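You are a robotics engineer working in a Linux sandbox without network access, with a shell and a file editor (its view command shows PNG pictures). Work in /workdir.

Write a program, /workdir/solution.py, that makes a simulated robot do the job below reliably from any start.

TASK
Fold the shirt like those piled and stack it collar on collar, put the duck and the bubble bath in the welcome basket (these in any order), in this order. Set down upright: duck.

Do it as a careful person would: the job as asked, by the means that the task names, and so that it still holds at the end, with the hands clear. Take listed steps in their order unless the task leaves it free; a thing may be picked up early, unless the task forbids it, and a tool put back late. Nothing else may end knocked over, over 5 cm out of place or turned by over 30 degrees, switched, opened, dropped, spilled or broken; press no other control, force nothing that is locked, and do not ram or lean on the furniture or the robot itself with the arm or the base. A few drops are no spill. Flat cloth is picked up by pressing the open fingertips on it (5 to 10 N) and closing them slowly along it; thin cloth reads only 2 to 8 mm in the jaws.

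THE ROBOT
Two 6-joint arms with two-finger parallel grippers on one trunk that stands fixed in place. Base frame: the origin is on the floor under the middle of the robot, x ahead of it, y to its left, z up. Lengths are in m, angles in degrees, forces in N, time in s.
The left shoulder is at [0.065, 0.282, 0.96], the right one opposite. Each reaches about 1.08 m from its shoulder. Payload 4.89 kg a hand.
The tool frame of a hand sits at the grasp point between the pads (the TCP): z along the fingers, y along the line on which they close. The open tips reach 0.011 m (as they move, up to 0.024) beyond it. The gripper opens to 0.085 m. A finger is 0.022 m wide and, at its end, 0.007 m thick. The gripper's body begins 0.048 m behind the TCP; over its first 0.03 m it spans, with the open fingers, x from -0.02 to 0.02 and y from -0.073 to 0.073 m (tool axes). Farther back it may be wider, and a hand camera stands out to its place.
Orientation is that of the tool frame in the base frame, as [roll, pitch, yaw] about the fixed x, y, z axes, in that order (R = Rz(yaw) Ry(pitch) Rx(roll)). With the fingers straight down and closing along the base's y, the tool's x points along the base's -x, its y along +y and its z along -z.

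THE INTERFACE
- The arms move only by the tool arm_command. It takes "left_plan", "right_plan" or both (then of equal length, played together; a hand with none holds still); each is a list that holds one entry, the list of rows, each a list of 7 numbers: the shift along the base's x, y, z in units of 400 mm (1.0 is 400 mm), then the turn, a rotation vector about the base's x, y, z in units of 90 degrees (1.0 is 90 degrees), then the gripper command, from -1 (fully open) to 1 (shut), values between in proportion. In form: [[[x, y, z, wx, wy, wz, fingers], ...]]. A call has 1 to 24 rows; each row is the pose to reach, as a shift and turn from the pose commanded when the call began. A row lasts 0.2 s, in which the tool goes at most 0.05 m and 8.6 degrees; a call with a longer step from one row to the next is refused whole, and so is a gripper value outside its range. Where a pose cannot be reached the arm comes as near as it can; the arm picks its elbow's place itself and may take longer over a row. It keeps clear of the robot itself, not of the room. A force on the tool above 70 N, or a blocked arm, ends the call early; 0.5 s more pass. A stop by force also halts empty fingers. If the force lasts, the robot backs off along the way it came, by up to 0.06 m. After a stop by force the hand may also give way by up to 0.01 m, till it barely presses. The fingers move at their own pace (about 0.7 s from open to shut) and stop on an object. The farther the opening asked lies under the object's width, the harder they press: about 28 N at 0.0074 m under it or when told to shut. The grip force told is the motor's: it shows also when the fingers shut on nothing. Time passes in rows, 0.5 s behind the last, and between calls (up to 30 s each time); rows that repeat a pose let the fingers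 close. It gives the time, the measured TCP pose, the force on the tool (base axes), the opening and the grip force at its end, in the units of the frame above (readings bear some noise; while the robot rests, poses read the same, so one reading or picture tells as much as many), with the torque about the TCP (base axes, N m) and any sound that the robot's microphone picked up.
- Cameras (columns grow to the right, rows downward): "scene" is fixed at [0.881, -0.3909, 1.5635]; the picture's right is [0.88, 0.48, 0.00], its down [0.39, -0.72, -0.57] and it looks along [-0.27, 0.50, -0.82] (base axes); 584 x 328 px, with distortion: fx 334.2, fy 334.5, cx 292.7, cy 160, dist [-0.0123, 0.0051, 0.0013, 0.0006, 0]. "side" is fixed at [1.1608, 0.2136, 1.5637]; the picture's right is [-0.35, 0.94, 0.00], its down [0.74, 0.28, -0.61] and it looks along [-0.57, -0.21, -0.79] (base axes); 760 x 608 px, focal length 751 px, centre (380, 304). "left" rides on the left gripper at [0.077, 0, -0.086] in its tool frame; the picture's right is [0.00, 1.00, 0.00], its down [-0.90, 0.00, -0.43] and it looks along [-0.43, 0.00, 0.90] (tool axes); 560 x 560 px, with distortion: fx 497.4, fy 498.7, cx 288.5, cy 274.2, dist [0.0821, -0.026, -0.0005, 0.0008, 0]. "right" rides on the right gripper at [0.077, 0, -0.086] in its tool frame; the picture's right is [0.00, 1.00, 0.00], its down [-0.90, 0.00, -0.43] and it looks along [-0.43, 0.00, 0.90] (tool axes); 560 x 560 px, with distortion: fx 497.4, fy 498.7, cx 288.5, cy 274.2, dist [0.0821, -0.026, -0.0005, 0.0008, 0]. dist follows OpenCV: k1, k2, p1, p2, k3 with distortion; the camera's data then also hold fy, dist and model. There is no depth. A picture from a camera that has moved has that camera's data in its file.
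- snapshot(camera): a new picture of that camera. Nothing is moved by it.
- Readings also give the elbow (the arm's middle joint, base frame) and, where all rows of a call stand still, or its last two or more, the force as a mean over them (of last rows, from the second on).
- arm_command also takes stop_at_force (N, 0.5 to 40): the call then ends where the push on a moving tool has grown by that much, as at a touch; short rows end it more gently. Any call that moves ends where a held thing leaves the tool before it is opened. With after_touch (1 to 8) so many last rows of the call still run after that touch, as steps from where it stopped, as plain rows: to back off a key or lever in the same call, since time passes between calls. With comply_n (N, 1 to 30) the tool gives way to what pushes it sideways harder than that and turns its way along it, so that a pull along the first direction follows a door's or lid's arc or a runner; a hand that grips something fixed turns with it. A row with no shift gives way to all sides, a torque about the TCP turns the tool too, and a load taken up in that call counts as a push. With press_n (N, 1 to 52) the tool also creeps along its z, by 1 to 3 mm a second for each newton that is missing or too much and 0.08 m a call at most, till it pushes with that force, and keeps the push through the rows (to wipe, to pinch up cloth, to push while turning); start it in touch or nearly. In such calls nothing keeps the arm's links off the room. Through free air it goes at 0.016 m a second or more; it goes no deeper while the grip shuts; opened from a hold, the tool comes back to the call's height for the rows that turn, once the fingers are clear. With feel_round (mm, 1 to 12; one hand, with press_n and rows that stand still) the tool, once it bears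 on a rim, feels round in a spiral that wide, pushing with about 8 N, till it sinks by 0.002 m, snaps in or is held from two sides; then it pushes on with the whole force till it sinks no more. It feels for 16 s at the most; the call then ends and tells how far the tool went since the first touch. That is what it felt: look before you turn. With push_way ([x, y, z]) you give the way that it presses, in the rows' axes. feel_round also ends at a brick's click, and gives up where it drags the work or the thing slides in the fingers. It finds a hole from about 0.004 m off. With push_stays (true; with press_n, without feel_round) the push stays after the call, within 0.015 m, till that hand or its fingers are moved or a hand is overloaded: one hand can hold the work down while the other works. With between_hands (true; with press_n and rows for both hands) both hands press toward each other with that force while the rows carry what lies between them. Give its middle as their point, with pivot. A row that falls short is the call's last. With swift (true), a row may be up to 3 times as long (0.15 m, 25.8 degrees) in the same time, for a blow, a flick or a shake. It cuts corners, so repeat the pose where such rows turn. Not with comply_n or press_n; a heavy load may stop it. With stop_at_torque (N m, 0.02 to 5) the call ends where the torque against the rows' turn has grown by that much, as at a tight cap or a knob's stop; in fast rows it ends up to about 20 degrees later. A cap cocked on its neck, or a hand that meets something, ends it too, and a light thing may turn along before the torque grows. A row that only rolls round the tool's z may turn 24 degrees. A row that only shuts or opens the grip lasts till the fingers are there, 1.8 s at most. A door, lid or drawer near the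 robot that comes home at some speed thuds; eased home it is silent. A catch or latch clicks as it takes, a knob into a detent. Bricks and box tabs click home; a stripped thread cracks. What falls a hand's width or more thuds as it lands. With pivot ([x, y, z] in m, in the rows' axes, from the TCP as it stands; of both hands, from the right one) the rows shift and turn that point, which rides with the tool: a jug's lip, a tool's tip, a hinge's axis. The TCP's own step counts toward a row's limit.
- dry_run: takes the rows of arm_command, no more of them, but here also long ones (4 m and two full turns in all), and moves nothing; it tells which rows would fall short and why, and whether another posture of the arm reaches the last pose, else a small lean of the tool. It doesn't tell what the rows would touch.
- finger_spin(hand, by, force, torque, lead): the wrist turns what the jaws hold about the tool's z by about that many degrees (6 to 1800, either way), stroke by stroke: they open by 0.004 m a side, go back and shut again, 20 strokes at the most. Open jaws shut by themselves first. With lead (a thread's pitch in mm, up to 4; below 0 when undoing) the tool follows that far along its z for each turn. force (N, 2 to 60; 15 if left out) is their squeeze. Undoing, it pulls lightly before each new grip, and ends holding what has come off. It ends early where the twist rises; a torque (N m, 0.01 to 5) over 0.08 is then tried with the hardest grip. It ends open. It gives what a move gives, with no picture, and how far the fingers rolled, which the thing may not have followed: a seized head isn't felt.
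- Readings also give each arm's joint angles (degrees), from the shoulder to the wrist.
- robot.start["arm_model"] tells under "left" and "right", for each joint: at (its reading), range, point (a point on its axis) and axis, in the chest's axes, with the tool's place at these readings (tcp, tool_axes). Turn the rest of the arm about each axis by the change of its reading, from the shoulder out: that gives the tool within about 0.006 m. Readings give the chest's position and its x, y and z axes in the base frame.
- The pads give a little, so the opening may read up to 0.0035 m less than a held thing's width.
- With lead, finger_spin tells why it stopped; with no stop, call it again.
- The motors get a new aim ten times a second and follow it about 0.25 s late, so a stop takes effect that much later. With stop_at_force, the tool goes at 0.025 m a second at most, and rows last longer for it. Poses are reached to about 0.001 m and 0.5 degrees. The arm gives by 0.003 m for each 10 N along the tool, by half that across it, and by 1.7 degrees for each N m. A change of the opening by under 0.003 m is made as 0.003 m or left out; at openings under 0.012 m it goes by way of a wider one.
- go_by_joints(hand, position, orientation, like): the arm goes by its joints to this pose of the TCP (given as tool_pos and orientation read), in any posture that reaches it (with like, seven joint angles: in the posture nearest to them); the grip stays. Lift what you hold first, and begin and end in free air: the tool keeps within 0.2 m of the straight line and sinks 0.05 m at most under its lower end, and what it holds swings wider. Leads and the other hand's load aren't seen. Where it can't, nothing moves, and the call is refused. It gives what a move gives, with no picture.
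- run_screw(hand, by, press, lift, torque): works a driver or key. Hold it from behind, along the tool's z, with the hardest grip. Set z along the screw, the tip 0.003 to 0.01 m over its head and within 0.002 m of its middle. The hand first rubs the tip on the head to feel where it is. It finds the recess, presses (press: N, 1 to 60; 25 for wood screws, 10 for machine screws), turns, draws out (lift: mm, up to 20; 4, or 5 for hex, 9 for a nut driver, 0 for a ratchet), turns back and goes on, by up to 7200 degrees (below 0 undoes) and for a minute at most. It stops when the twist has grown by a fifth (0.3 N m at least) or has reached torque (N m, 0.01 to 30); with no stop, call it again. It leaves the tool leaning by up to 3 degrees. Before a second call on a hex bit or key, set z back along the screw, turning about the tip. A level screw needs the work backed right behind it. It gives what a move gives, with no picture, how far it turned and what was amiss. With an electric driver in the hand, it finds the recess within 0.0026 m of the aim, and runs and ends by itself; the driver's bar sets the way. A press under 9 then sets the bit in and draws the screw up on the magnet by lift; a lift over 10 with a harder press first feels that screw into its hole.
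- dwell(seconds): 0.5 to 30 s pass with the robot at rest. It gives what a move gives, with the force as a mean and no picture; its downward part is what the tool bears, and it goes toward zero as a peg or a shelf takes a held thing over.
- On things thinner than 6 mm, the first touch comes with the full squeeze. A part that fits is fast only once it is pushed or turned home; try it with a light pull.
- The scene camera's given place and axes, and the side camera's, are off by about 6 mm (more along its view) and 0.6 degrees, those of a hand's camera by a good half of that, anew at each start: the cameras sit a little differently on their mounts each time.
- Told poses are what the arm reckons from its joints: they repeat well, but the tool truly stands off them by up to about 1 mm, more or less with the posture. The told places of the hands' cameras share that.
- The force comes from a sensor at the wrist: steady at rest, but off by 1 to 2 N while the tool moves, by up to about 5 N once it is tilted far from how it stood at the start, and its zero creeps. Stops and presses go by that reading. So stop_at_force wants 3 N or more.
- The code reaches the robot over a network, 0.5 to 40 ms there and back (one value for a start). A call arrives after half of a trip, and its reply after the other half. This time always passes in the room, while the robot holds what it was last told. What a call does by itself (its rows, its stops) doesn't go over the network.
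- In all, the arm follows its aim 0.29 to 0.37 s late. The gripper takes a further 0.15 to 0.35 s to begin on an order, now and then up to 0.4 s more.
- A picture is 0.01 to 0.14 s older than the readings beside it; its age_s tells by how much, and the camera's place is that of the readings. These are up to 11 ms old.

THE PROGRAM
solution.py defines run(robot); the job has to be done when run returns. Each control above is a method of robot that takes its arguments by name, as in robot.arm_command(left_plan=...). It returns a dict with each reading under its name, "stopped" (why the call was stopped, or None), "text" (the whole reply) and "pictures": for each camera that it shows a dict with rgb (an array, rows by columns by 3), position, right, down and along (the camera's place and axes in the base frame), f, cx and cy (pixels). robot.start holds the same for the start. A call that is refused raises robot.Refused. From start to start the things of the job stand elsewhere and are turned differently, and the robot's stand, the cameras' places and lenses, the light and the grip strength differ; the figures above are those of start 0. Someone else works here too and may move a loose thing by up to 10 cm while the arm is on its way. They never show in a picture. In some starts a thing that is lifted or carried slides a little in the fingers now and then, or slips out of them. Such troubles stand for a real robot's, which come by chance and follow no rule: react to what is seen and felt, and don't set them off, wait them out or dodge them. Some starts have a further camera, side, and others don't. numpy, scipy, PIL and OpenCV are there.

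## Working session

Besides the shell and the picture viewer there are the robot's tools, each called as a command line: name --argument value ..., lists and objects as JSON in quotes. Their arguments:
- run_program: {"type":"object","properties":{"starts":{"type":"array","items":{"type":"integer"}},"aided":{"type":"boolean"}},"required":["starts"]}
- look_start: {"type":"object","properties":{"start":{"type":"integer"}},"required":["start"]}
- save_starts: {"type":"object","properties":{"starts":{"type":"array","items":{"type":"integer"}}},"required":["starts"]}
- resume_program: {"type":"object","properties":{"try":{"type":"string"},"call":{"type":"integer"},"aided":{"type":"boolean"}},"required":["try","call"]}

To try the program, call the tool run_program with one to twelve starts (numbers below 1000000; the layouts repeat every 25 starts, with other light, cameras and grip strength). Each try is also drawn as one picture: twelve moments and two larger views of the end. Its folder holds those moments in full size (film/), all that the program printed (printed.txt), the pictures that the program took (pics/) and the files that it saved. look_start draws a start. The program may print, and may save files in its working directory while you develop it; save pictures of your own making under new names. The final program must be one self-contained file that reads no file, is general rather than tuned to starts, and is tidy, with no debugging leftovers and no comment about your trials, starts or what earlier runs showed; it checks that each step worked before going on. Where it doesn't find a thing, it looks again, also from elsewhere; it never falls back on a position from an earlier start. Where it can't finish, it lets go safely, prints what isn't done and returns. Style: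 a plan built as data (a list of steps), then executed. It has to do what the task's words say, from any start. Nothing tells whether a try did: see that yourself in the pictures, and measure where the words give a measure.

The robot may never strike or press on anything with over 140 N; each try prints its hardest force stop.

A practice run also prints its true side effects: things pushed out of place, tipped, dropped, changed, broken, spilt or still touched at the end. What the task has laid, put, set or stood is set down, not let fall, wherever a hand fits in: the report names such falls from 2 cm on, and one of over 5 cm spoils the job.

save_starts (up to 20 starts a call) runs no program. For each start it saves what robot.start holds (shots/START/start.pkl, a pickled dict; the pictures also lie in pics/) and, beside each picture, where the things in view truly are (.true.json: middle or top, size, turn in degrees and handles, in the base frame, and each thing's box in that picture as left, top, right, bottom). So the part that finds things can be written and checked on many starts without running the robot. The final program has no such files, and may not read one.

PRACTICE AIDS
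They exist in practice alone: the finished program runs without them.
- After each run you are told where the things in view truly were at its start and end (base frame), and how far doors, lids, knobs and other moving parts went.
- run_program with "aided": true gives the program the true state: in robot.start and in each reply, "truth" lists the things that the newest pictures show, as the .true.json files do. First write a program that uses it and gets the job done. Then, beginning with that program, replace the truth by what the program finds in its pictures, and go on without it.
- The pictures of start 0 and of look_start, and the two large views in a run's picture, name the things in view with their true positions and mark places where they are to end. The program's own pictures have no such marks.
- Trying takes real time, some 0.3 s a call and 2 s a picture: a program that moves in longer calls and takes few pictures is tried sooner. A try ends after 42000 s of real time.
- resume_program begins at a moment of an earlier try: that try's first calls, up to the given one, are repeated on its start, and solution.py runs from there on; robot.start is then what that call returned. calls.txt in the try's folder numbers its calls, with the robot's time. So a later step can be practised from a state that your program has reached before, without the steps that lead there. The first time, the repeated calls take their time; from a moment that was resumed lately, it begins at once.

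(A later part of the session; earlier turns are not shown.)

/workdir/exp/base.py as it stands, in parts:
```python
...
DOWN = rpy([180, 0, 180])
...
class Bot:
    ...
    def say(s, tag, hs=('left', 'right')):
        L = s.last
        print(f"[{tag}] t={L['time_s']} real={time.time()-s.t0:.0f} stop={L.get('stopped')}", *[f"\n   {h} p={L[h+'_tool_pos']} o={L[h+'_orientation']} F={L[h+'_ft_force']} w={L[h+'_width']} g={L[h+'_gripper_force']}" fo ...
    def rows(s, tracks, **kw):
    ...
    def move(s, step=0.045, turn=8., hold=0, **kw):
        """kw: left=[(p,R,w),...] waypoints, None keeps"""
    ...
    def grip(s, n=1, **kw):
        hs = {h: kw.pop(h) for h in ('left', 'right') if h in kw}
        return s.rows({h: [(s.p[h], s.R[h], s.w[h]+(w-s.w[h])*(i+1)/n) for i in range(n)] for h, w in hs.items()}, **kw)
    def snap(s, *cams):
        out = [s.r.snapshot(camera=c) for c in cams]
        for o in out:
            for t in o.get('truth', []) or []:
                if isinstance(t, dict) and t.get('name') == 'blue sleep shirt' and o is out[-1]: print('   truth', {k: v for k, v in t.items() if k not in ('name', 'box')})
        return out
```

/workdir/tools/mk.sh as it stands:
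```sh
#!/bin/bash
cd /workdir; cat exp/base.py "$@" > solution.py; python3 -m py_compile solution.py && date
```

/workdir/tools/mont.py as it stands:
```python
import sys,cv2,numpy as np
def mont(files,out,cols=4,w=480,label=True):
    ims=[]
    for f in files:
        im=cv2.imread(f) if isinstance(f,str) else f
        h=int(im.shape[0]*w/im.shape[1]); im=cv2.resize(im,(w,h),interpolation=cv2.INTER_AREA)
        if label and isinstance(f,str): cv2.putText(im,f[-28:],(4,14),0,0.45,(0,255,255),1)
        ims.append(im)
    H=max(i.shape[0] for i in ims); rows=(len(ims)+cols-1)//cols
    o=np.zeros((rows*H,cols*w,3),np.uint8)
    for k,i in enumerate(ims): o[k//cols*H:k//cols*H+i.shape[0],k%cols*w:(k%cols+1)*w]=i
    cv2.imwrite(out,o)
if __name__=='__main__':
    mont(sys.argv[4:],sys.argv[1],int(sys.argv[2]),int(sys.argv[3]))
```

```bash
cd /workdir; cut -c1-900 runs/004_start18/printed.txt | head -90; ls runs/004_start18 runs/004_start18/*/; cat runs/004_start18/calls.txt | cut -c1-200
```

```text
[{'name': 'blue sleep shirt', 'centre': [0.845, -0.185, 0.742], 'corners': [[0.938, 0.049, 0.743], [0.635, -0.041, 0.742], [0.645, -0.342, 0.743], [0.954, -0.411, 0.743]], 'top_z': 0.748, 'own_corners': [[0.635, -0.041, 0.742], [0.645, -0.342, 0.743], [0.954, -0.411, 0.743], [0.938, 0.049, 0.743]], 'lies_open': 1.0, 'neck': [1.025, -0.179, 0.742]}, {'name': 'duck', 'centre': [0.683, 0.263, 0.767], 'size': [0.045, 0.062, 0.054], 'yaw': 123.0, 'tilt': 0, 'foot_top_z': [0.74, 0.793]}, {'name': 'welcome basket', 'top': [0.85, 0.215, 0.747], 'size': [0.132, 0.132], 'yaw': 0.0}, {'name': 'bubble bath', 'centre': [0.689, 0.096, 0.786], 'size': [0.034, 0.034, 0.092], 'yaw': -93.0, 'tilt': 0, 'foot_top_z': [0.74, 0.832]}, {'name': 'welcome basket', 'centre': [0.85, 0.215, 0.775],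 'size': [0.206, 0.212, 0.07], 'yaw': 0.0, 'tilt': 0, 'foot_top_z': [0.74, 0.81]}, {'name': 'folded blue sleep shirt', 
[survey] t=1.7 real=1 stop=None 
   left p=[0.6136, 0.4092, 1.0386] o=[-180.0, 0.0, 179.9] F=[-0.4, 0.3, -0.8] w=0.0853 g=0.1 
   right p=[0.62, -0.1898, 1.2] o=[-180.0, 12.0, -180.0] F=[-0.3, -0.1, -0.2] w=0.0853 g=0.1
time_s: 1.7
left_tool_pos: [0.6136, 0.4092, 1.0386]
left_orientation: [-180.0, 0.0, 179.9]
left_ft_force: [-0.4, 0.3, -0.8]
left_torque: [-0.04, -0.06, 0.0]
left_width: 0.0853
left_gripper_force: 0.1
left_joint angles: [-12.9, 7.9, 0.0, 97.0, 104.9, 90.0, -13.0]
left_elbow: [0.1179, 0.4259, 1.381]
right_tool_pos: [0.62, -0.1898, 1.2]
right_orientation: [-180.0, 12.0, -180.0]
right_ft_force: [-0.3, -0.1, -0.2]
right_torque: [0.01, -0.02, -0.01]
right_width: 0.0853
right_gripper_force: 0.1
right_joint angles: [10.4, 7.4, 0.0, 77.5, 96.7, 92.1, 10.2]
right_elbow: [0.112, -0.4029, 1.381]
right joints allow a turn about the tool's z of: [160.0, -180.0]
chest position: [0.0002, -0.0001, 0.9599]
chest axes: [[1.0, 0.0, -0.0002], [0.0, 1.0, 0.0], [0.0002, 0.0, 1.0]]
['stopped', 'text', 'time_s', 'left_tool_pos', 'left_orientation', 'left_ft_force', 'left_torque', 'left_width', 'left_gripper_force', 'left_joint angles', 'left_elbow', 'right_tool_pos', 'right_orientation', 'right_ft_force', 'right_torque', 'right_width', 'right_gripper_force', 'right_joint angles', 'right_elbow', "right joints allow a turn about the tool's z of", 'chest position', 'chest axes', 'truth', 'pictures'] []
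   truth {'centre': [0.845, -0.185, 0.742], 'corners': [[0.938, 0.049, 0.743], [0.635, -0.041, 0.742], [0.645, -0.342, 0.743], [0.954, -0.411, 0.743]], 'top_z': 0.748, 'own_corners': [[0.635, -0.041, 0.742], [0.645, -0.342, 0.743], [0.954, -0.411, 0.743], [0.938, 0.049, 0.743]], 'lies_open': 1.0, 'neck': [1.025, -0.179, 0.742]}
taken
[snap] t=1.7 real=2 stop=None 
   left p=[0.6136, 0.4092, 1.0386] o=[-180.0, 0.0, 179.9] F=[-0.4, 0.3, -0.8] w=0.0853 g=0.1 
   right p=[0.62, -0.1898, 1.2] o=[-180.0, 12.0, -180.0] F=[-0.3, -0.1, -0.2] w=0.0853 g=0.1
[pile] t=4.3 real=3 stop=None 
   left p=[0.6139, 0.4094, 1.0383] o=[-180.0, 0.0, 179.9] F=[-0.1, -0.6, 0.4] w=0.0853 g=0.0 
   right p=[0.7402, -0.5096, 0.9492] o=[179.8, 0.2, -179.9] F=[-0.2, 0.6, 0.0] w=0.0853 g=0.1
   truth {'centre': [0.845, -0.185, 0.742], 'corners': [[0.938, 0.049, 0.743], [0.635, -0.041, 0.742], [0.645, -0.342, 0.743], [0.954, -0.411, 0.743]], 'top_z': 0.748, 'own_corners': [[0.635, -0.041, 0.742], [0.645, -0.342, 0.743], [0.954, -0.411, 0.743], [0.938, 0.049, 0.743]], 'lies_open': 1.0, 'neck': [1.025, -0.179, 0.742]}
[{'name': 'blue sleep shirt', 'centre': [0.845, -0.185, 0.742], 'corners': [[0.938, 0.049, 0.743], [0.635, -0.041, 0.742], [0.645, -0.342, 0.743], [0.954, -0.411, 0.743]], 'top_z': 0.748, 'own_corners': [[0.635, -0.041, 0.742], [0.645, -0.342, 0.743], [0.954, -0.411, 0.743], [0.938, 0.049, 0.743]], 'lies_open': 1.0, 'neck': [1.025, -0.179, 0.742]}, {'name': 'duck', 'centre': [0.683, 0.263, 0.767], 'size': [0.045, 0.062, 0.054], 'yaw': 123.0, 'tilt': 0, 'foot_top_z': [0.74, 0.793]}, {'name': 'welcome basket', 'top': [0.85, 0.215, 0.747], 'size': [0.132, 0.132], 'yaw': 0.0}, {'name': 'bubble bath', 'centre': [0.689, 0.096, 0.786], 'size': [0.034, 0.034, 0.092], 'yaw': -93.0, 'tilt': 0, 'foot_top_z':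 [0.74, 0.832]}, {'name': 'folded blue sleep shirt', 'centre': [0.77, -0.511, 0.77], 'size': [0.18, 0.199, 0.02], 'yaw': -90.0, 'tilt': 0, 'foot_top_z': [0.76, 0.781]}, {'name': 'folded blue sle
STOPPED stopped in row 2 (right hand): the arm was blocked (forearm on something outside); the commanded pose is now the measured one
[pile] t=6.0 real=5 stop=stopped in row 2 (right hand): the arm was blocked (forearm on something outside); the commanded pose is now the measured one 
   left p=[0.6135, 0.4091, 1.0386] o=[-180.0, 0.0, 179.9] F=[0.5, -0.4, 0.2] w=0.0853 g=0.0 
   right p=[0.7481, -0.4986, 0.9473] o=[179.9, 0.6, -179.8] F=[0.0, -0.1, 0.0] w=0.0853 g=0.2
   truth {'centre': [0.845, -0.185, 0.742], 'corners': [[0.938, 0.049, 0.743], [0.635, -0.041, 0.742], [0.645, -0.342, 0.743], [0.954, -0.411, 0.743]], 'top_z': 0.748, 'own_corners': [[0.635, -0.041, 0.742], [0.645, -0.342, 0.743], [0.954, -0.411, 0.743], [0.938, 0.049, 0.743]], 'lies_open': 1.0, 'neck': [1.025, -0.179, 0.742]}
[above] t=11.6 real=11 stop=None 
   left p=[0.6134, 0.4093, 1.0387] o=[-180.0, 0.0, 179.9] F=[-0.3, 0.7, 0.4] w=0.0853 g=0.2 
   right p=[0.7201, -0.1904, 0.7756] o=[-180.0, 0.0, -179.8] F=[-0.2, 0.2, 0.3] w=0.0405 g=0.0
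   truth {'centre': [0.845, -0.185, 0.742], 'corners': [[0.938, 0.049, 0.743], [0.635, -0.041, 0.742], [0.645, -0.342, 0.743], [0.954, -0.411, 0.743]], 'top_z': 0.748, 'own_corners': [[0.635, -0.041, 0.742], [0.645, -0.342, 0.743], [0.954, -0.411, 0.743], [0.938, 0.049, 0.743]], 'lies_open': 1.0, 'neck': [1.025, -0.179, 0.742]}
STOPPED stopped in row 5 (right hand): the force on the tool changed by as much as was asked; the commanded pose now lies on the row's line, as far along as the tool got
[touch] t=13.1 real=18 stop=stopped in row 5 (right hand): the force on the tool changed by as much as was asked; the commanded pose now lies on the row's line, as far along as the tool got 
   left p=[0.6134, 0.4092, 1.0388] o=[-180.0, 0.0, 179.9] F=[-0.1, 0.6, 0.1] w=0.0853 g=0.0 
   right p=[0.7203, -0.1903, 0.7653] o=[-180.0, 0.0, -179.8] F=[-0.4, 0.1, 1.3] w=0.0407 g=0.1
[press] t=14.3 real=27 stop=None 
   left p=[0.6132, 0.4093, 1.0389] o=[-180.0, 0.0, 179.9] F=[-0.2, 1.0, 0.2] w=0.0853 g=0.0 
   right p=[0.7205, -0.1902, 0.7648] o=[-180.0, 0.0, -179.8] F=[-1.5, -0.3, 6.9] w=0.0407 g=0.4
   truth {'centre': [0.845, -0.185, 0.742], 'corners': [[0.938, 0.049, 0.743], [0.635, -0.042, 0.742], [0.645, -0.342, 0.743], [0.954, -0.411, 0.743]], 'top_z': 0.748, 'own_corners': [[0.635, -0.042, 0.742], [0.645, -0.342, 0.743], [0.954, -0.411, 0.743], [0.938, 0.049, 0.743]], 'lies_open': 1.0, 'neck': [1.025, -0.179, 0.742]}
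[closed] t=18.6 real=68 stop=None 
   left p=[0.6133, 0.4092, 1.0388] o=[-180.0, 0.0, 179.9] F=[-0.3, 0.5, -0.3] w=0.0853 g=0.1 
   right p=[0.7209, -0.19, 0.7667] o=[179.9, 0.1, -179.9] F=[1.5, -0.8, 6.0] w=0.0036 g=23.9
time_s: 18.6
left_tool_pos: [0.6133, 0.4092, 1.0388]
left_orientation: [-180.0, 0.0, 179.9]
left_ft_force: [-0.3, 0.5, -0.3]
left_mean force: [-0.2, 0.63, 0.09]
left_torque: [-0.08, -0.05, -0.01]
left_width: 0.0853
left_gripper_force: 0.1
left_joint angles: [-12.9, 7.8, 0.0, 97.0, 104.9, 90.0, -13.0]
left_elbow: [0.1179, 0.4259, 1.381]
right_tool_pos: [0.7209, -0.19, 0.7667]
right_orientation: [179.9, 0.1, -179.9]
right_ft_force: [1.5, -0.8, 6.0]
right_mean force: [0.17, -0.23, 7.45]
right_torque: [0.05, -0.01, 0.0]
right_width: 0.0036
right_gripper_force: 23.9
right_joint angles: [8.1, 43.5, 0.0, 88.0, 131.6, 90.0, 8.0]
right_elbow: [0.3489, -0.3721, 1.2681]
right joints allow a turn about the tool's z of: [160.0, -180.0]
chest position: [0.0, -0.0001, 0.9599]
chest axes: [[1.0, 0.0, 0.0001], [0.0, 1.0, 0.0], [-0.0001, 0.0, 1.0]]
hardest press of base, trunk or arm so far: 31 N
stops so far: 1
   truth {'centre': [0.839, -0.185, 0.743], 'corners': [[0.921, 0.043, 0.743], [0.626, -0.071, 0.742], [0.637, -0.315, 0.743], [0.94, -0.407, 0.743]], 'top_z': 0.778, 'own_corners': [[0.626, -0.071, 0.742], [0.637, -0.315, 0.743], [0.94, -0.407, 0.743], [0.921, 0.043, 0.743]], 'lies_open': 0.98, 'neck': [1.023, -0.178, 0.742]}
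[lift] t=19.8 real=85 stop=None 
   left p=[0.6134, 0.4092, 1.0387] o=[-180.0, 0.0, 179.9] F=[0.2, 0.7, -0.1] w=0.0853 g=0.0 
   right p=[0.7202, -0.19, 0.8135] o=[-180.0, -0.1, -179.9] F=[0.3, -0.4, -0.2] w=0.0036 g=23.0
   truth {'centre': [0.833, -0.185, 0.749], 'corners': [[0.898, 0.046, 0.743], [0.631, -0.288, 0.742], [0.921, -0.411, 0.743], [1.026, -0.126, 0.742]], 'top_z': 0.808, 'own_corners': [[0.619, -0.094, 0.742], [0.631, -0.288, 0.742], [0.931, -0.404, 0.743], [0.909, 0.04, 0.743]], 'lies_open': 0.92, 'neck': [1.017, -0.178, 0.742]}
[lift] t=21.5 real=108 stop=None 
   left p=[0.6134, 0.4092, 1.0387] o=[-180.0, 0.0, 179.9] F=[-0.3, 0.0, 0.2] w=0.0853 g=0.1 
   right p=[0.7204, -0.19, 0.9135] o=[-180.0, -0.1, -179.8] F=[0.2, -0.3, -0.3] w=0.0036 g=24.2
   truth {'centre': [0.796, -0.186, 0.783], 'corners': [[0.823, 0.021, 0.743], [0.642, -0.207, 0.771], [0.828, -0.386, 0.743], [0.974, -0.131, 0.743]], 'top_z': 0.906, 'own_corners': [[0.645, -0.198, 0.765], [0.684, -0.235, 0.756], [0.839, -0.381, 0.743], [0.835, 0.016, 0.743]], 'lies_open': 0.6, 'neck': [0.972, -0.182, 0.743]}
[lift] t=23.6 real=138 stop=None 
   left p=[0.6135, 0.4092, 1.0387] o=[-180.0, 0.0, 179.9] F=[0.2, -0.4, -0.3] w=0.0853 g=0.0 
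runs/004_start18:
calls.txt
film
film.png
pics
printed.txt
solution.py

runs/004_start18/film/:
00_0s.png
01_6s.png
02_6s.png
03_12s.png
04_12s.png
05_19s.png
06_19s.png
07_22s.png
08_22s.png
09_24s.png
10_24s.png
11_24s.png

runs/004_start18/pics/:
000_left.json
000_left.png
000_right.json
000_right.png
000_scene.json
000_scene.png
000_side.json
000_side.png
002_right.json
002_right.png
004_right.json
004_right.png
007_right.json
007_right.png
011_right.json
011_right.png
014_right.json
014_right.png
017_right.json
017_right.png
018_side.json
018_side.png
020_right.json
020_right.png
021_side.json
021_side.png
023_right.json
023_right.png
024_side.json
024_side.png
025_scene.json
025_scene.png
027_right.json
027_right.png
028_side.json
028_side.png
029_scene.json
029_scene.png
1 1.7 s arm_command
2 1.7 s snapshot
3 4.3 s arm_command
4 4.3 s snapshot
5 6.0 s arm_command
6 6.0 s snapshot
7 9.1 s arm_command
8 11.6 s arm_command
9 11.6 s snapshot
10 13.1 s arm_command
11 14.3 s arm_command
12 14.3 s snapshot
13 18.6 s arm_command
14 18.6 s snapshot
15 18.6 s snapshot
16 19.8 s arm_command
17 19.8 s snapshot
18 19.9 s snapshot
19 21.5 s arm_command
20 21.5 s snapshot
21 21.5 s snapshot
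22 21.6 s snapshot
23 23.6 s arm_command
24 23.6 s snapshot
25 23.6 s snapshot
26 23.7 s snapshot
```

View /workdir/runs/004_start18/film.png

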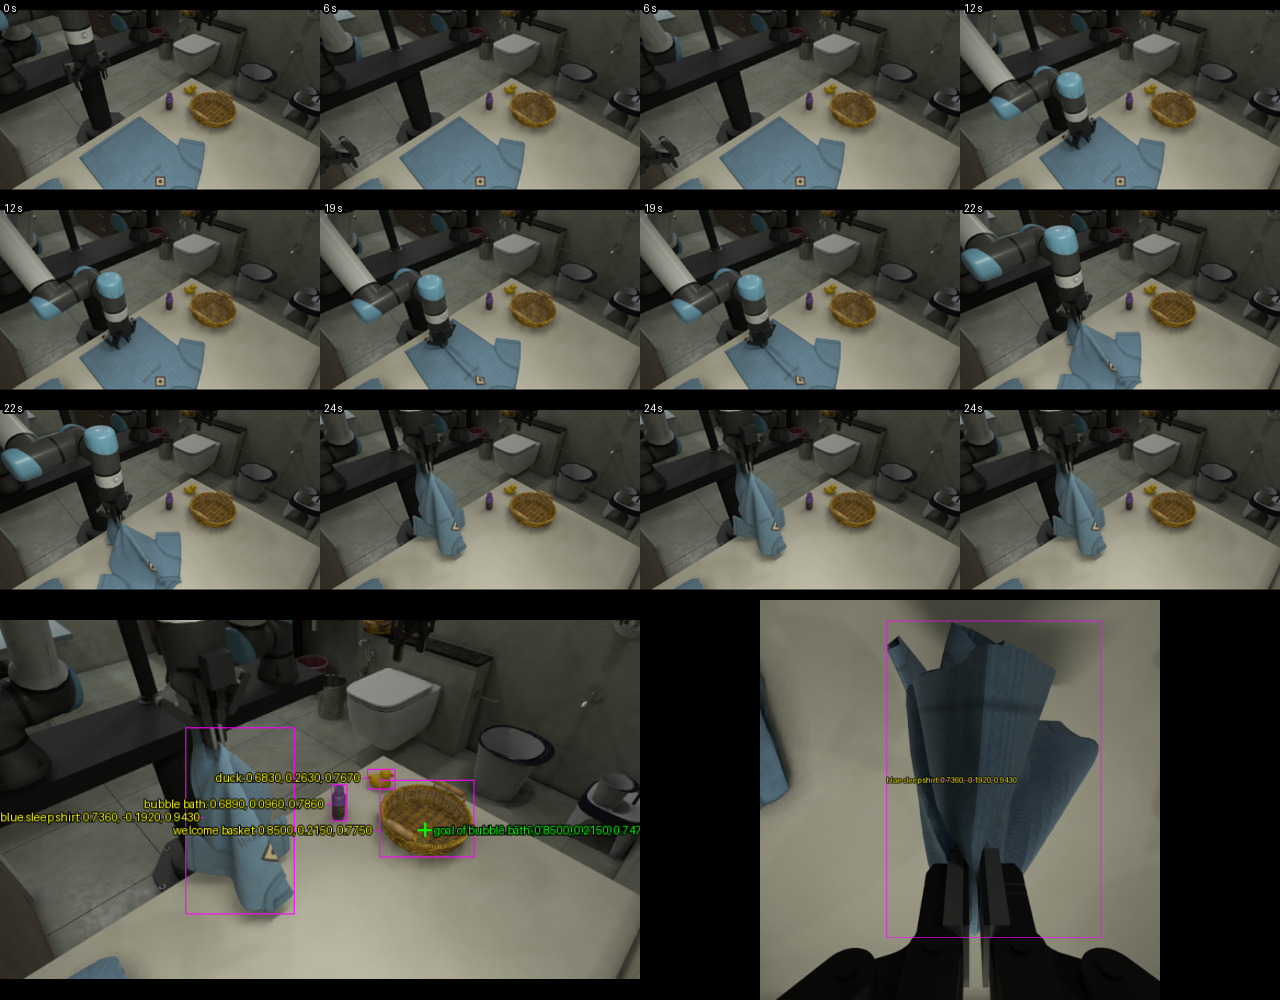

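```bash
cd /workdir/runs/004_start18; python3 ../../tools/mont.py ../../v/a.png 3 640 pics/002_right.png pics/004_right.png pics/007_right.png pics/017_right.png pics/018_side.png pics/024_side.png; cat pics/000_scene.json pics/000_side.json
```

```text
{"position": [1.1389, -0.3899, 1.3886], "right": [0.6862, 0.7274, 0.0], "down": [0.4736, -0.4468, -0.759], "along": [-0.5521, 0.5209, -0.6511], "f": 350.0, "cx": 292.7, "cy": 160.0, "fy": 350.3, "dist": [-0.0123, 0.0051, 0.0013, 0.0006, 0], "model": "radial", "age_s": 0.078}{"position": [1.0482, 0.453, 1.5606], "right": [-0.6946, 0.7194, 0.0], "down": [0.5921, 0.5717, -0.568], "along": [-0.4086, -0.3945, -0.8231], "f": 679.3, "cx": 380.0, "cy": 304.0, "age_s": 0.075}
```

View /workdir/v/a.png

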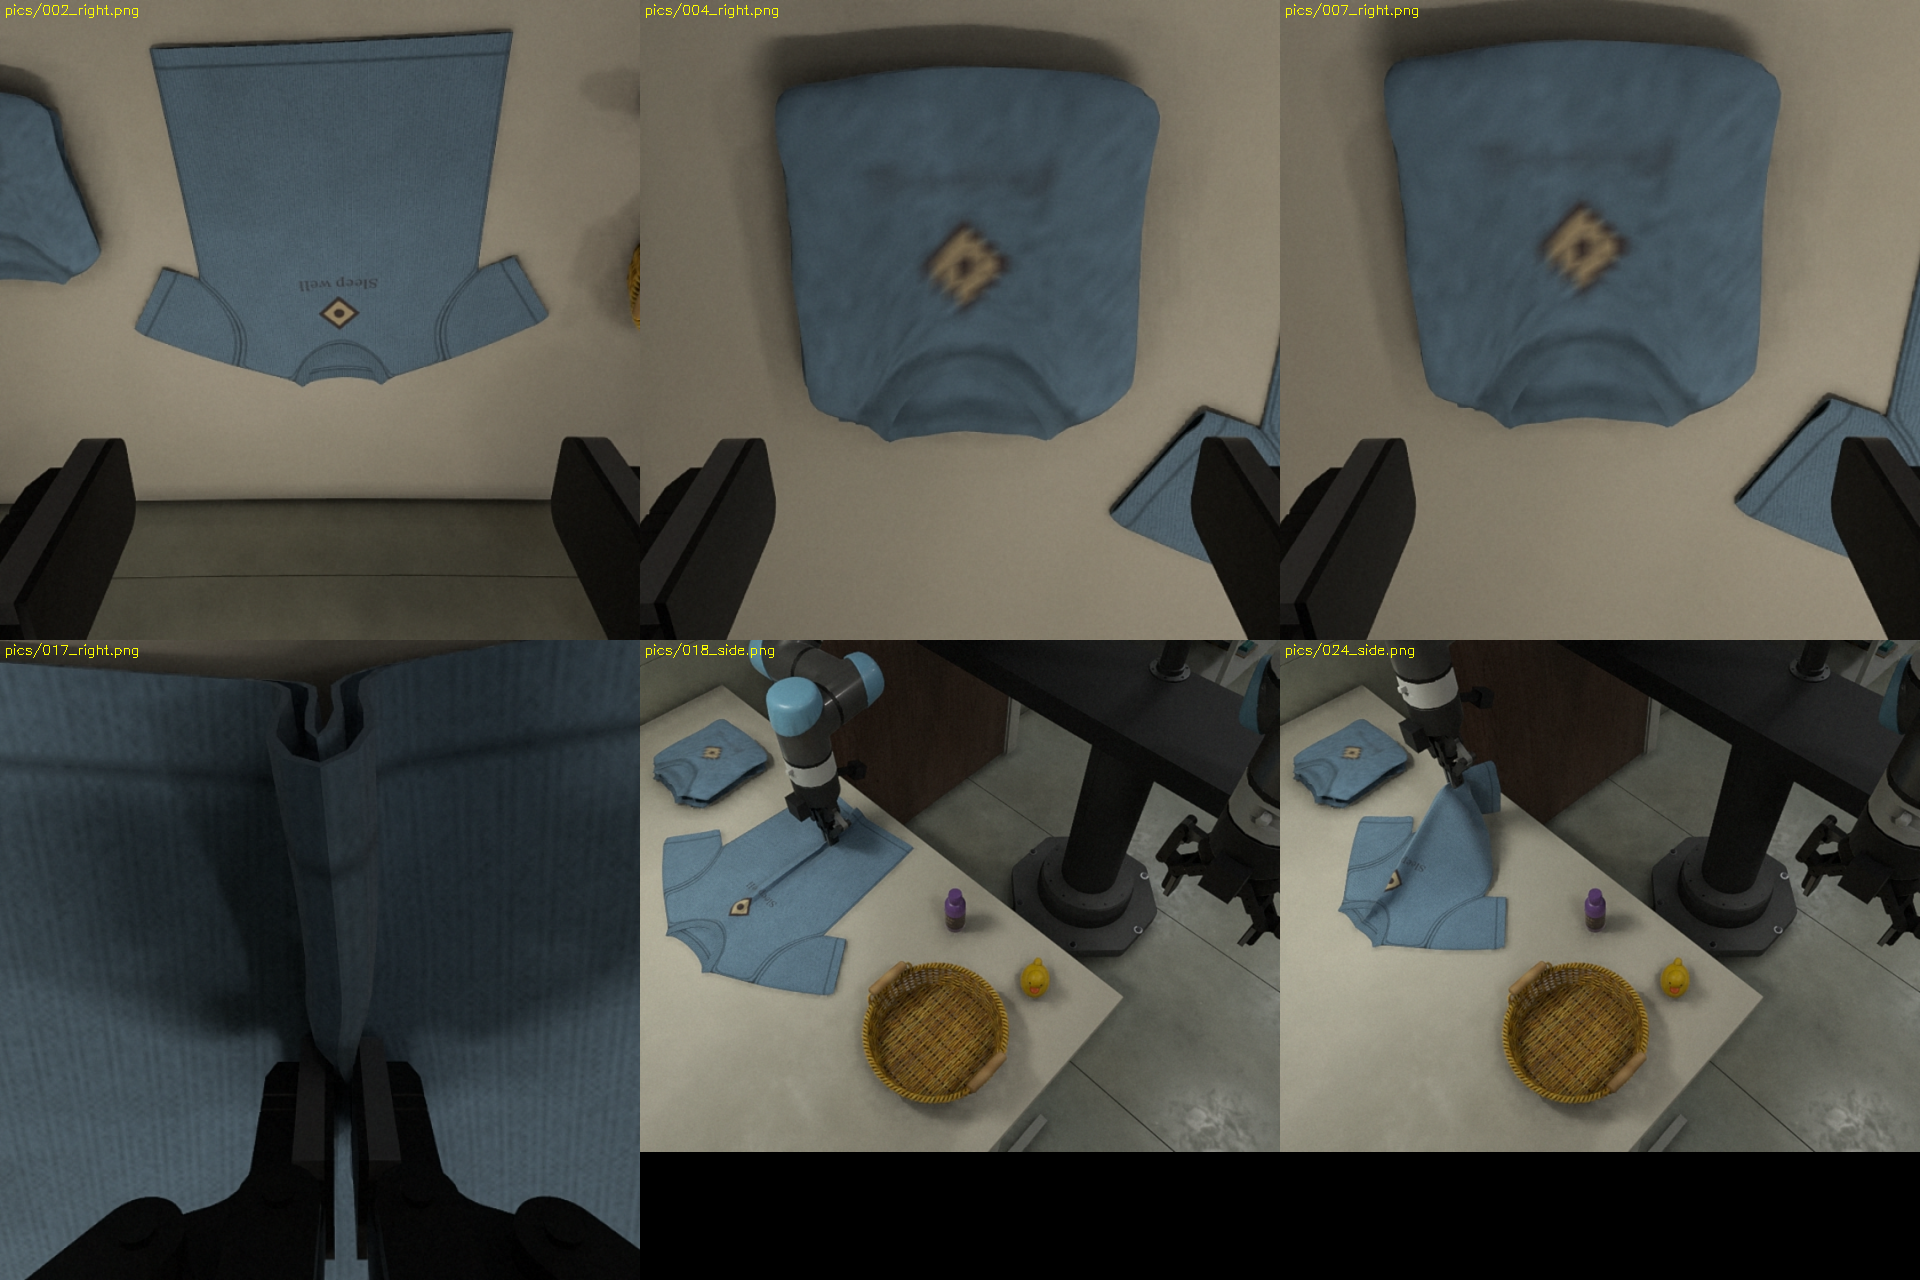

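```bash
cd /workdir; cat > tools/lib.py <<'E'
import json,pickle,numpy as np,cv2
from scipy.spatial.transform import Rotation as Rot
def load(path):
    c=json.load(open(path[:-4]+'.json')); c['rgb']=cv2.imread(path)[:,:,::-1].copy(); return c
def KD(c): return np.array([[c['f'],0,c['cx']],[0,c.get('fy',c['f']),c['cy']],[0,0,1.]]),np.array(c.get('dist',[0]*5),float)
def axes(c): return np.array([c['right'],c['down'],c['along']])
def proj(c,P):
    P=np.asarray(P,float); q=(P.reshape(-1,3)-c['position'])@axes(c).T
    K,D=KD(c); z=np.maximum(q[:,2],1e-3); x=q[:,0]/z;y=q[:,1]/z; r=np.minimum(x*x+y*y,1.5)
    k=1+D[0]*r+D[1]*r*r
    u=x*k+2*D[2]*x*y+D[3]*(r+2*x*x); v=y*k+D[2]*(r+2*y*y)+2*D[3]*x*y
    return np.stack([K[0,0]*u+K[0,2],K[1,1]*v+K[1,2]],-1).reshape(P.shape[:-1]+(2,))
def ray(c,uv):
    K,D=KD(c); n=cv2.undistortPoints(np.asarray(uv,float).reshape(-1,1,2),K,D).reshape(-1,2)
    return np.c_[n,np.ones(len(n))]@axes(c)
def back(c,uv,z):
    d=ray(c,uv); p=np.array(c['position']); return p+d*((z-p[2])/d[:,2])[:,None]
def ortho(c,x0,x1,y0,y1,z,res=0.001):
    xs=np.arange(x1,x0,-res); ys=np.arange(y1,y0,-res)
    P=np.stack(np.broadcast_arrays(xs[:,None],ys[None,:],z),-1)
    uv=proj(c,P).astype(np.float32)
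    return cv2.remap(c['rgb'],uv[...,0],uv[...,1],cv2.INTER_LINEAR)
def grid(im,x0,x1,y0,y1,res=0.001,st=0.05):
    im=im.copy()
    for x in np.arange(np.ceil(x0/st)*st,x1,st):
        r=int(round((x1-x)/res)); im[r:r+1,::4]=(255,255,0); cv2.putText(im,f'{x:.2f}',(2,r-2),0,0.4,(255,255,0),1)
    for y in np.arange(np.ceil(y0/st)*st,y1,st):
        r=int(round((y1-y)/res)); im[::4,r:r+1]=(255,255,0); cv2.putText(im,f'{y:.2f}',(r+2,12),0,0.4,(255,255,0),1)
    return im
class Arm:
    def __init__(s,m,chest=(0,0,0.96)):
        k=[0,1,3,4,5,6]
        s.at=np.radians(m['at'])[k]; s.pt=np.array(m['point'])[k]+chest; s.ax=np.array(m['axis'])[k]; s.ax/=np.linalg.norm(s.ax,axis=1)[:,None]
        s.rng=np.radians(m['range'])[k]; s.tcp=np.array(m['tcp'])+chest; s.R0=Rot.from_matrix(np.array(m['tool_axes']).T).as_matrix()
    def fk(s,q):
        R=np.eye(3);t=np.zeros(3);P=[];A=[]
        for i in range(6):
            P.append(R@s.pt[i]+t);A.append(R@s.ax[i])
            r=cv2.Rodrigues(s.ax[i]*(q[i]-s.at[i]))[0]; t=t+R@(s.pt[i]-r@s.pt[i]); R=R@r
        return R@s.tcp+t,R@s.R0,np.array(P),np.array(A)
    def ik(s,p,R,q=None,n=60):
        q=s.at.copy() if q is None else q.copy(); R=R.as_matrix()
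        for _ in range(n):
            t,M,P,A=s.fk(q); e=np.r_[p-t,0.3*cv2.Rodrigues(R@M.T)[0].ravel()]
            if np.linalg.norm(e)<1e-4: break
            J=np.r_[np.cross(A,t-P).T,0.3*A.T]
            dq=J.T@np.linalg.solve(J@J.T+1e-4*np.eye(6),e); m=np.abs(dq).max()
            q=np.clip(q+dq*min(1,0.3/m),s.rng[:,0],s.rng[:,1])
        return q,np.linalg.norm(e)
def arms(i=0):
    d=pickle.load(open(f'/workdir/shots/{i}/start.pkl','rb')); return {h:Arm(d['arm_model'][h]) for h in('left','right')}
def ori(yaw=0., tilt=0., head=0.):
    h = np.radians(head)
    return Rot.from_rotvec(np.radians(tilt)*np.array([np.sin(h), -np.cos(h), 0]))*Rot.from_euler('z', yaw, degrees=True)*Rot.from_euler('xyz',[180,0,180],degrees=True)
E
cd tools; python3 - <<'E'
from lib import *
np.set_printoptions(precision=3,suppress=True)
A=arms(18)['right']
q,e=A.ik(np.array([0.7481,-0.4986,0.9473]),ori()); print(np.degrees(q),e); print(A.fk(q)[2])
q,e=A.ik(np.array([0.7402,-0.5096,0.9492]),ori()); print(np.degrees(q),e); print(A.fk(q)[2])
ims=[]
for i,n in[(18,'side'),(3,'side'),(19,'scene'),(0,'side')]:
    c=load(f'../shots/{i}/pics/000_{n}.png')
    b=(-0.6,1.0,-1.3,0.3)
    ims.append(grid(ortho(c,*b,0.,0.002),*b,0.002,0.1))
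cv2.imwrite('../v/a.png',np.vstack([np.hstack(ims[:2]),np.hstack(ims[2:])])[:,:,::-1])
E
```

```text
[-17.675  30.038  80.651 110.696  90.005 -17.682] 2.402692584259217e-06
[[ 0.06  -0.42   0.96 ]
 [ 0.102 -0.289  0.96 ]
 [ 0.265 -0.478  1.328]
 [ 0.614 -0.589  1.189]
 [ 0.653 -0.468  1.189]
 [ 0.748 -0.499  1.089]]
[-18.769  29.101  81.827 110.935  90.005 -18.776] 2.979366281431965e-06
[[ 0.06  -0.42   0.96 ]
 [ 0.104 -0.289  0.96 ]
 [ 0.258 -0.48   1.331]
 [ 0.605 -0.598  1.191]
 [ 0.645 -0.477  1.191]
 [ 0.74  -0.51   1.091]]
```

View /workdir/v/a.png

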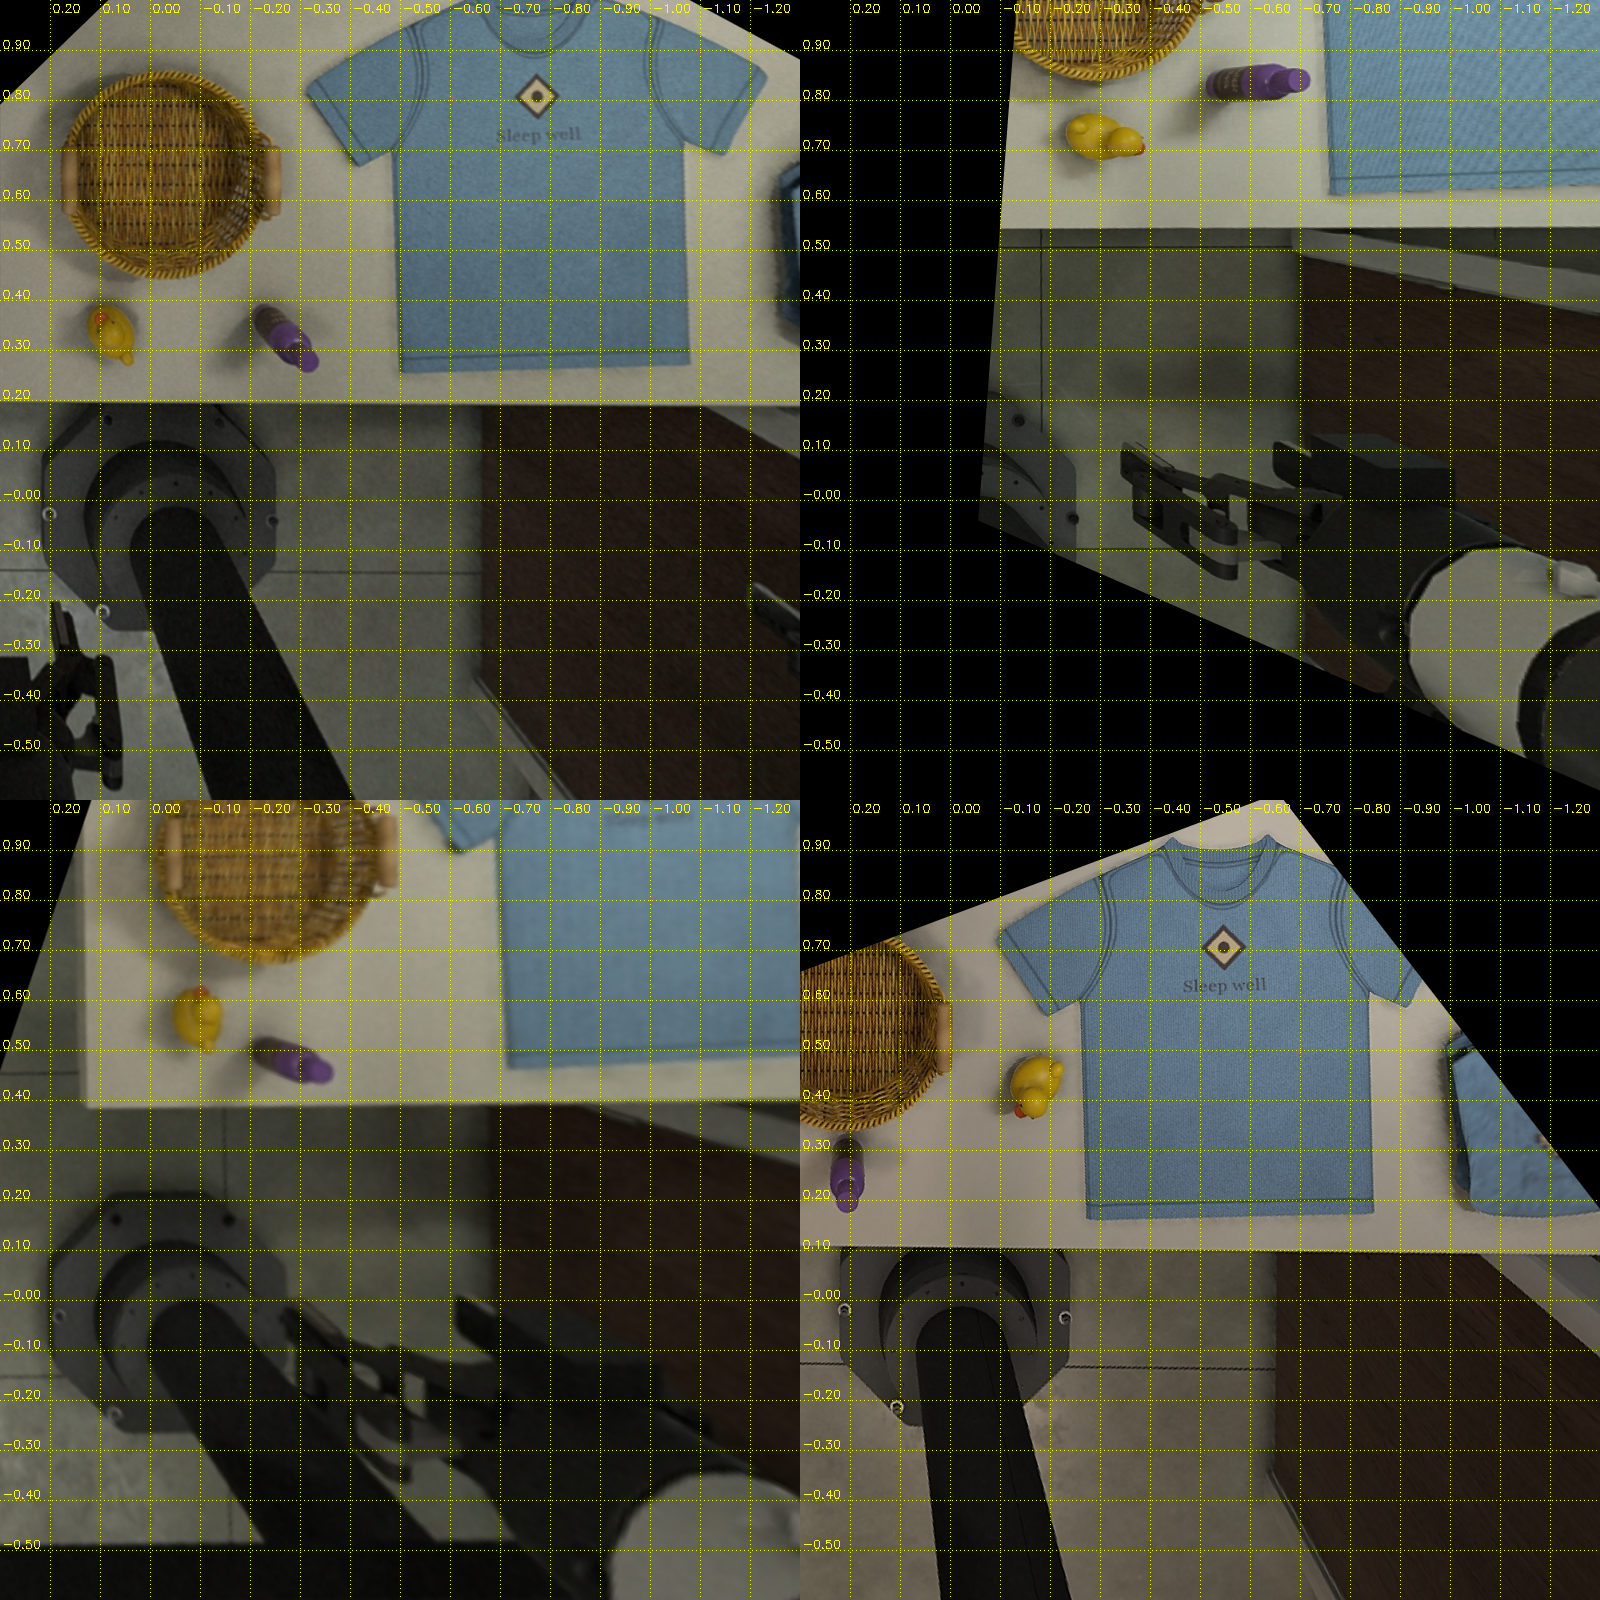

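```bash
cd /workdir/tools; python3 - <<'E'
from lib import *
np.set_printoptions(precision=3,suppress=True)
c=load('../runs/004_start18/pics/002_right.png'); b=(0.55,1.35,-0.7,0.15)
a=grid(ortho(c,*b,0.743),*b)
c=load('../runs/004_start18/pics/004_right.png'); b2=(0.6,1.0,-0.7,-0.3)
a2=grid(ortho(c,*b2,0.778,0.0005),*b2,0.0005)
cv2.imwrite('../v/a.png',np.hstack([a[:800],a2[:800]])[:,:,::-1])
A=arms(18)
for h,ys in(('right',[-0.04,-0.14,-0.24]),('left',[-0.04,-0.14,-0.24,-0.34,-0.4])):
  for y in ys:
    for z in(0.76,0.94,1.08):
      r=[]
      for t,hd in((0,0),(20,0),(30,0),(35,0),(30,-45)):
        q=None;best=0
        for x in np.arange(0.5,1.15,0.005):
            q,e=A[h].ik(np.array([x,y,z]),ori(0,t,hd),q)
            if e<1e-3 and np.degrees(q[2])>15: best=x
            elif best: break
        r.append(best)
      print(h,y,z,np.array(r))
E
```

```text
right -0.04 0.76 [0.895 0.97  1.    1.015 0.935]
right -0.04 0.94 [0.86  0.95  0.99  1.005 0.915]
right -0.04 1.08 [0.8   0.9   0.95  0.97  0.865]
right -0.14 0.76 [0.935 1.01  1.04  1.05  0.985]
right -0.14 0.94 [0.9   0.99  1.03  1.045 0.965]
right -0.14 1.08 [0.845 0.945 0.99  1.01  0.92 ]
right -0.24 0.76 [0.96  1.035 1.065 1.08  1.02 ]
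right -0.24 0.94 [0.93  1.015 1.055 1.07  1.   ]
right -0.24 1.08 [0.875 0.975 1.015 1.035 0.96 ]
left -0.04 0.76 [0.855 0.93  0.96  0.97  0.97 ]
left -0.04 0.94 [0.82  0.91  0.945 0.965 0.96 ]
left -0.04 1.08 [0.755 0.855 0.905 0.925 0.915]
left -0.14 0.76 [0.785 0.865 0.895 0.905 0.915]
left -0.14 0.94 [0.75  0.84  0.88  0.895 0.905]
left -0.14 1.08 [0.675 0.78  0.83  0.85  0.86 ]
left -0.24 0.76 [0.695 0.775 0.805 0.815 0.845]
left -0.24 0.94 [0.655 0.745 0.785 0.805 0.83 ]
left -0.24 1.08 [0.57  0.675 0.73  0.75  0.78 ]
left -0.34 0.76 [0.575 0.655 0.685 0.695 0.75 ]
left -0.34 0.94 [0.52  0.615 0.66  0.675 0.73 ]
left -0.34 1.08 [0.    0.52  0.58  0.605 0.675]
left -0.4 0.76 [0.    0.55  0.585 0.595 0.675]
left -0.4 0.94 [0.    0.5   0.55  0.57  0.655]
left -0.4 1.08 [0.    0.    0.    0.    0.585]
```

View /workdir/v/a.png

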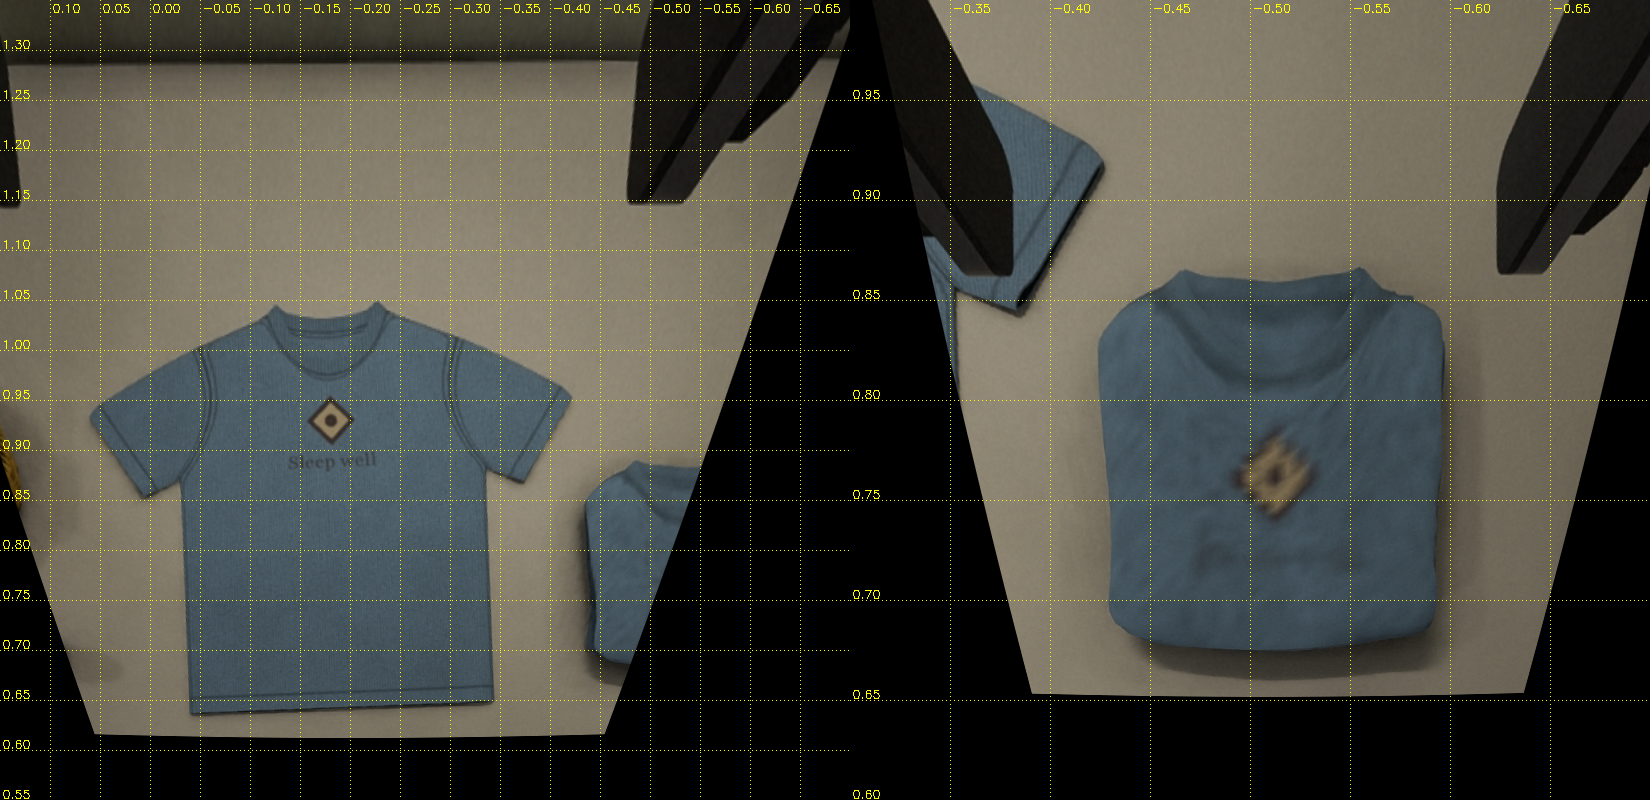

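```bash
cd /workdir; cat > exp/common.py <<'E'

Z = np.array([0, 0, 1.]); TZ = 0.74
def shirt_frame(robot):
    t = [t for t in robot.start['truth'] if t['name'] == 'blue sleep shirt'][0]
    oc = np.array(t['own_corners']); hem = (oc[0]+oc[1])/2; a = np.array(t['neck'])-hem; a[2] = 0; a /= np.linalg.norm(a); hem[2] = TZ
    return hem, a, np.cross(Z, a), np.degrees(np.arctan2(a[1], a[0]))
def variant(robot, table):
    key = {0.6135: 18, 0.6884: 7, 0.6368: 8, 0.541: 22, 0.631: 1, 0.5516: 3, 0.5557: 5, 0.621: 6, 0.5384: 9, 0.5389: 10, 0.6176: 15, 0.5837: 20, 0.5999: 0, 0.6333: 16}
    x = robot.start['left_tool_pos'][0]
    return table[key[min(key, key=lambda k: abs(k-x))]]
def pinch(b, spots, w=0.025, n=6):
    """spots: hand -> (point on the surface, R)"""
    b.move(**{h: (p+0.036*Z, R, w) for h, (p, R) in spots.items()})
    for h, (p, R) in spots.items():
        b.move(step=0.005, stop_at_force=4, **{h: (p+0.005*Z,)}); b.say('touch', [h])
    b.rows({h: [(b.p[h], b.R[h], w)]*2+[(b.p[h], b.R[h], w*(1-(i+1)/n)) for i in range(n)] for h in spots}, press_n=7, push_way=[0, 0, -1]); b.say('closed')
    for h in spots: b.R[h] = spots[h][1]
E
cat > exp/e2.py <<'E'

def run(robot):
    b = Bot(robot)
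    V = variant(robot, {18: dict(e=0.0, hr=0.185, w=0.025), 8: dict(e=0.03, hr=0.17, w=0.02), 22: dict(e=0.015, hr=0.20, w=0.03)})
    hem, a, l, yaw = shirt_frame(robot)
    PL, PR = hem+0.025*a+0.09*l, hem+0.355*a+0.09*l
    RL, RR = ori(yaw, 20, yaw), ori(yaw, 30, yaw)
    b.move(left=(PL+0.2*Z, RL, V['w']), right=(PR+0.15*Z, RR, V['w'])); b.say('above')
    pinch(b, {'left': (PL, RL), 'right': (PR, RR)}, V['w'])
    b.snap('side')
    c = hem+0.03*l-0.02*a
    def at(s, h, lean=0):
        return dict(left=(c+0.025*a+s*l+h*Z, Rot.from_rotvec(-np.radians(lean)*a)*RL), right=(c+0.355*a+s*l+h*Z, RR))
    b.move(step=0.03, **at(0.07, 0.18, 10)); b.say('lift'); b.snap('side')
    b.move(step=0.03, **at(0.07, 0.335, 20)); b.say('lift'); b.snap('side', 'scene')
    b.move(step=0.025, **at(-0.09-V['e'], V['hr'], 20)); b.say('out'); b.snap('side', 'scene')
    b.move(step=0.025, **at(-0.02, 0.11, 20)); b.say('back'); b.snap('side', 'scene')
    b.move(step=0.025, **at(0.075, 0.03, 20)); b.say('down'); b.snap('side', 'scene')
    b.grip(left=0.03, right=0.03)
    b.move(step=0.02, **at(0.10, 0.08, 20)); b.snap('side')
    b.move(left=([0.55, 0.2, 1.0], DOWN, 0.085), right=([0.66, c[1], 1.15], ori(0, 0), 0.085)); b.say('end')
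    b.snap('right', 'side', 'scene')
E
tools/mk.sh exp/common.py exp/e2.py
```

```text
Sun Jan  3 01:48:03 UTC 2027
```

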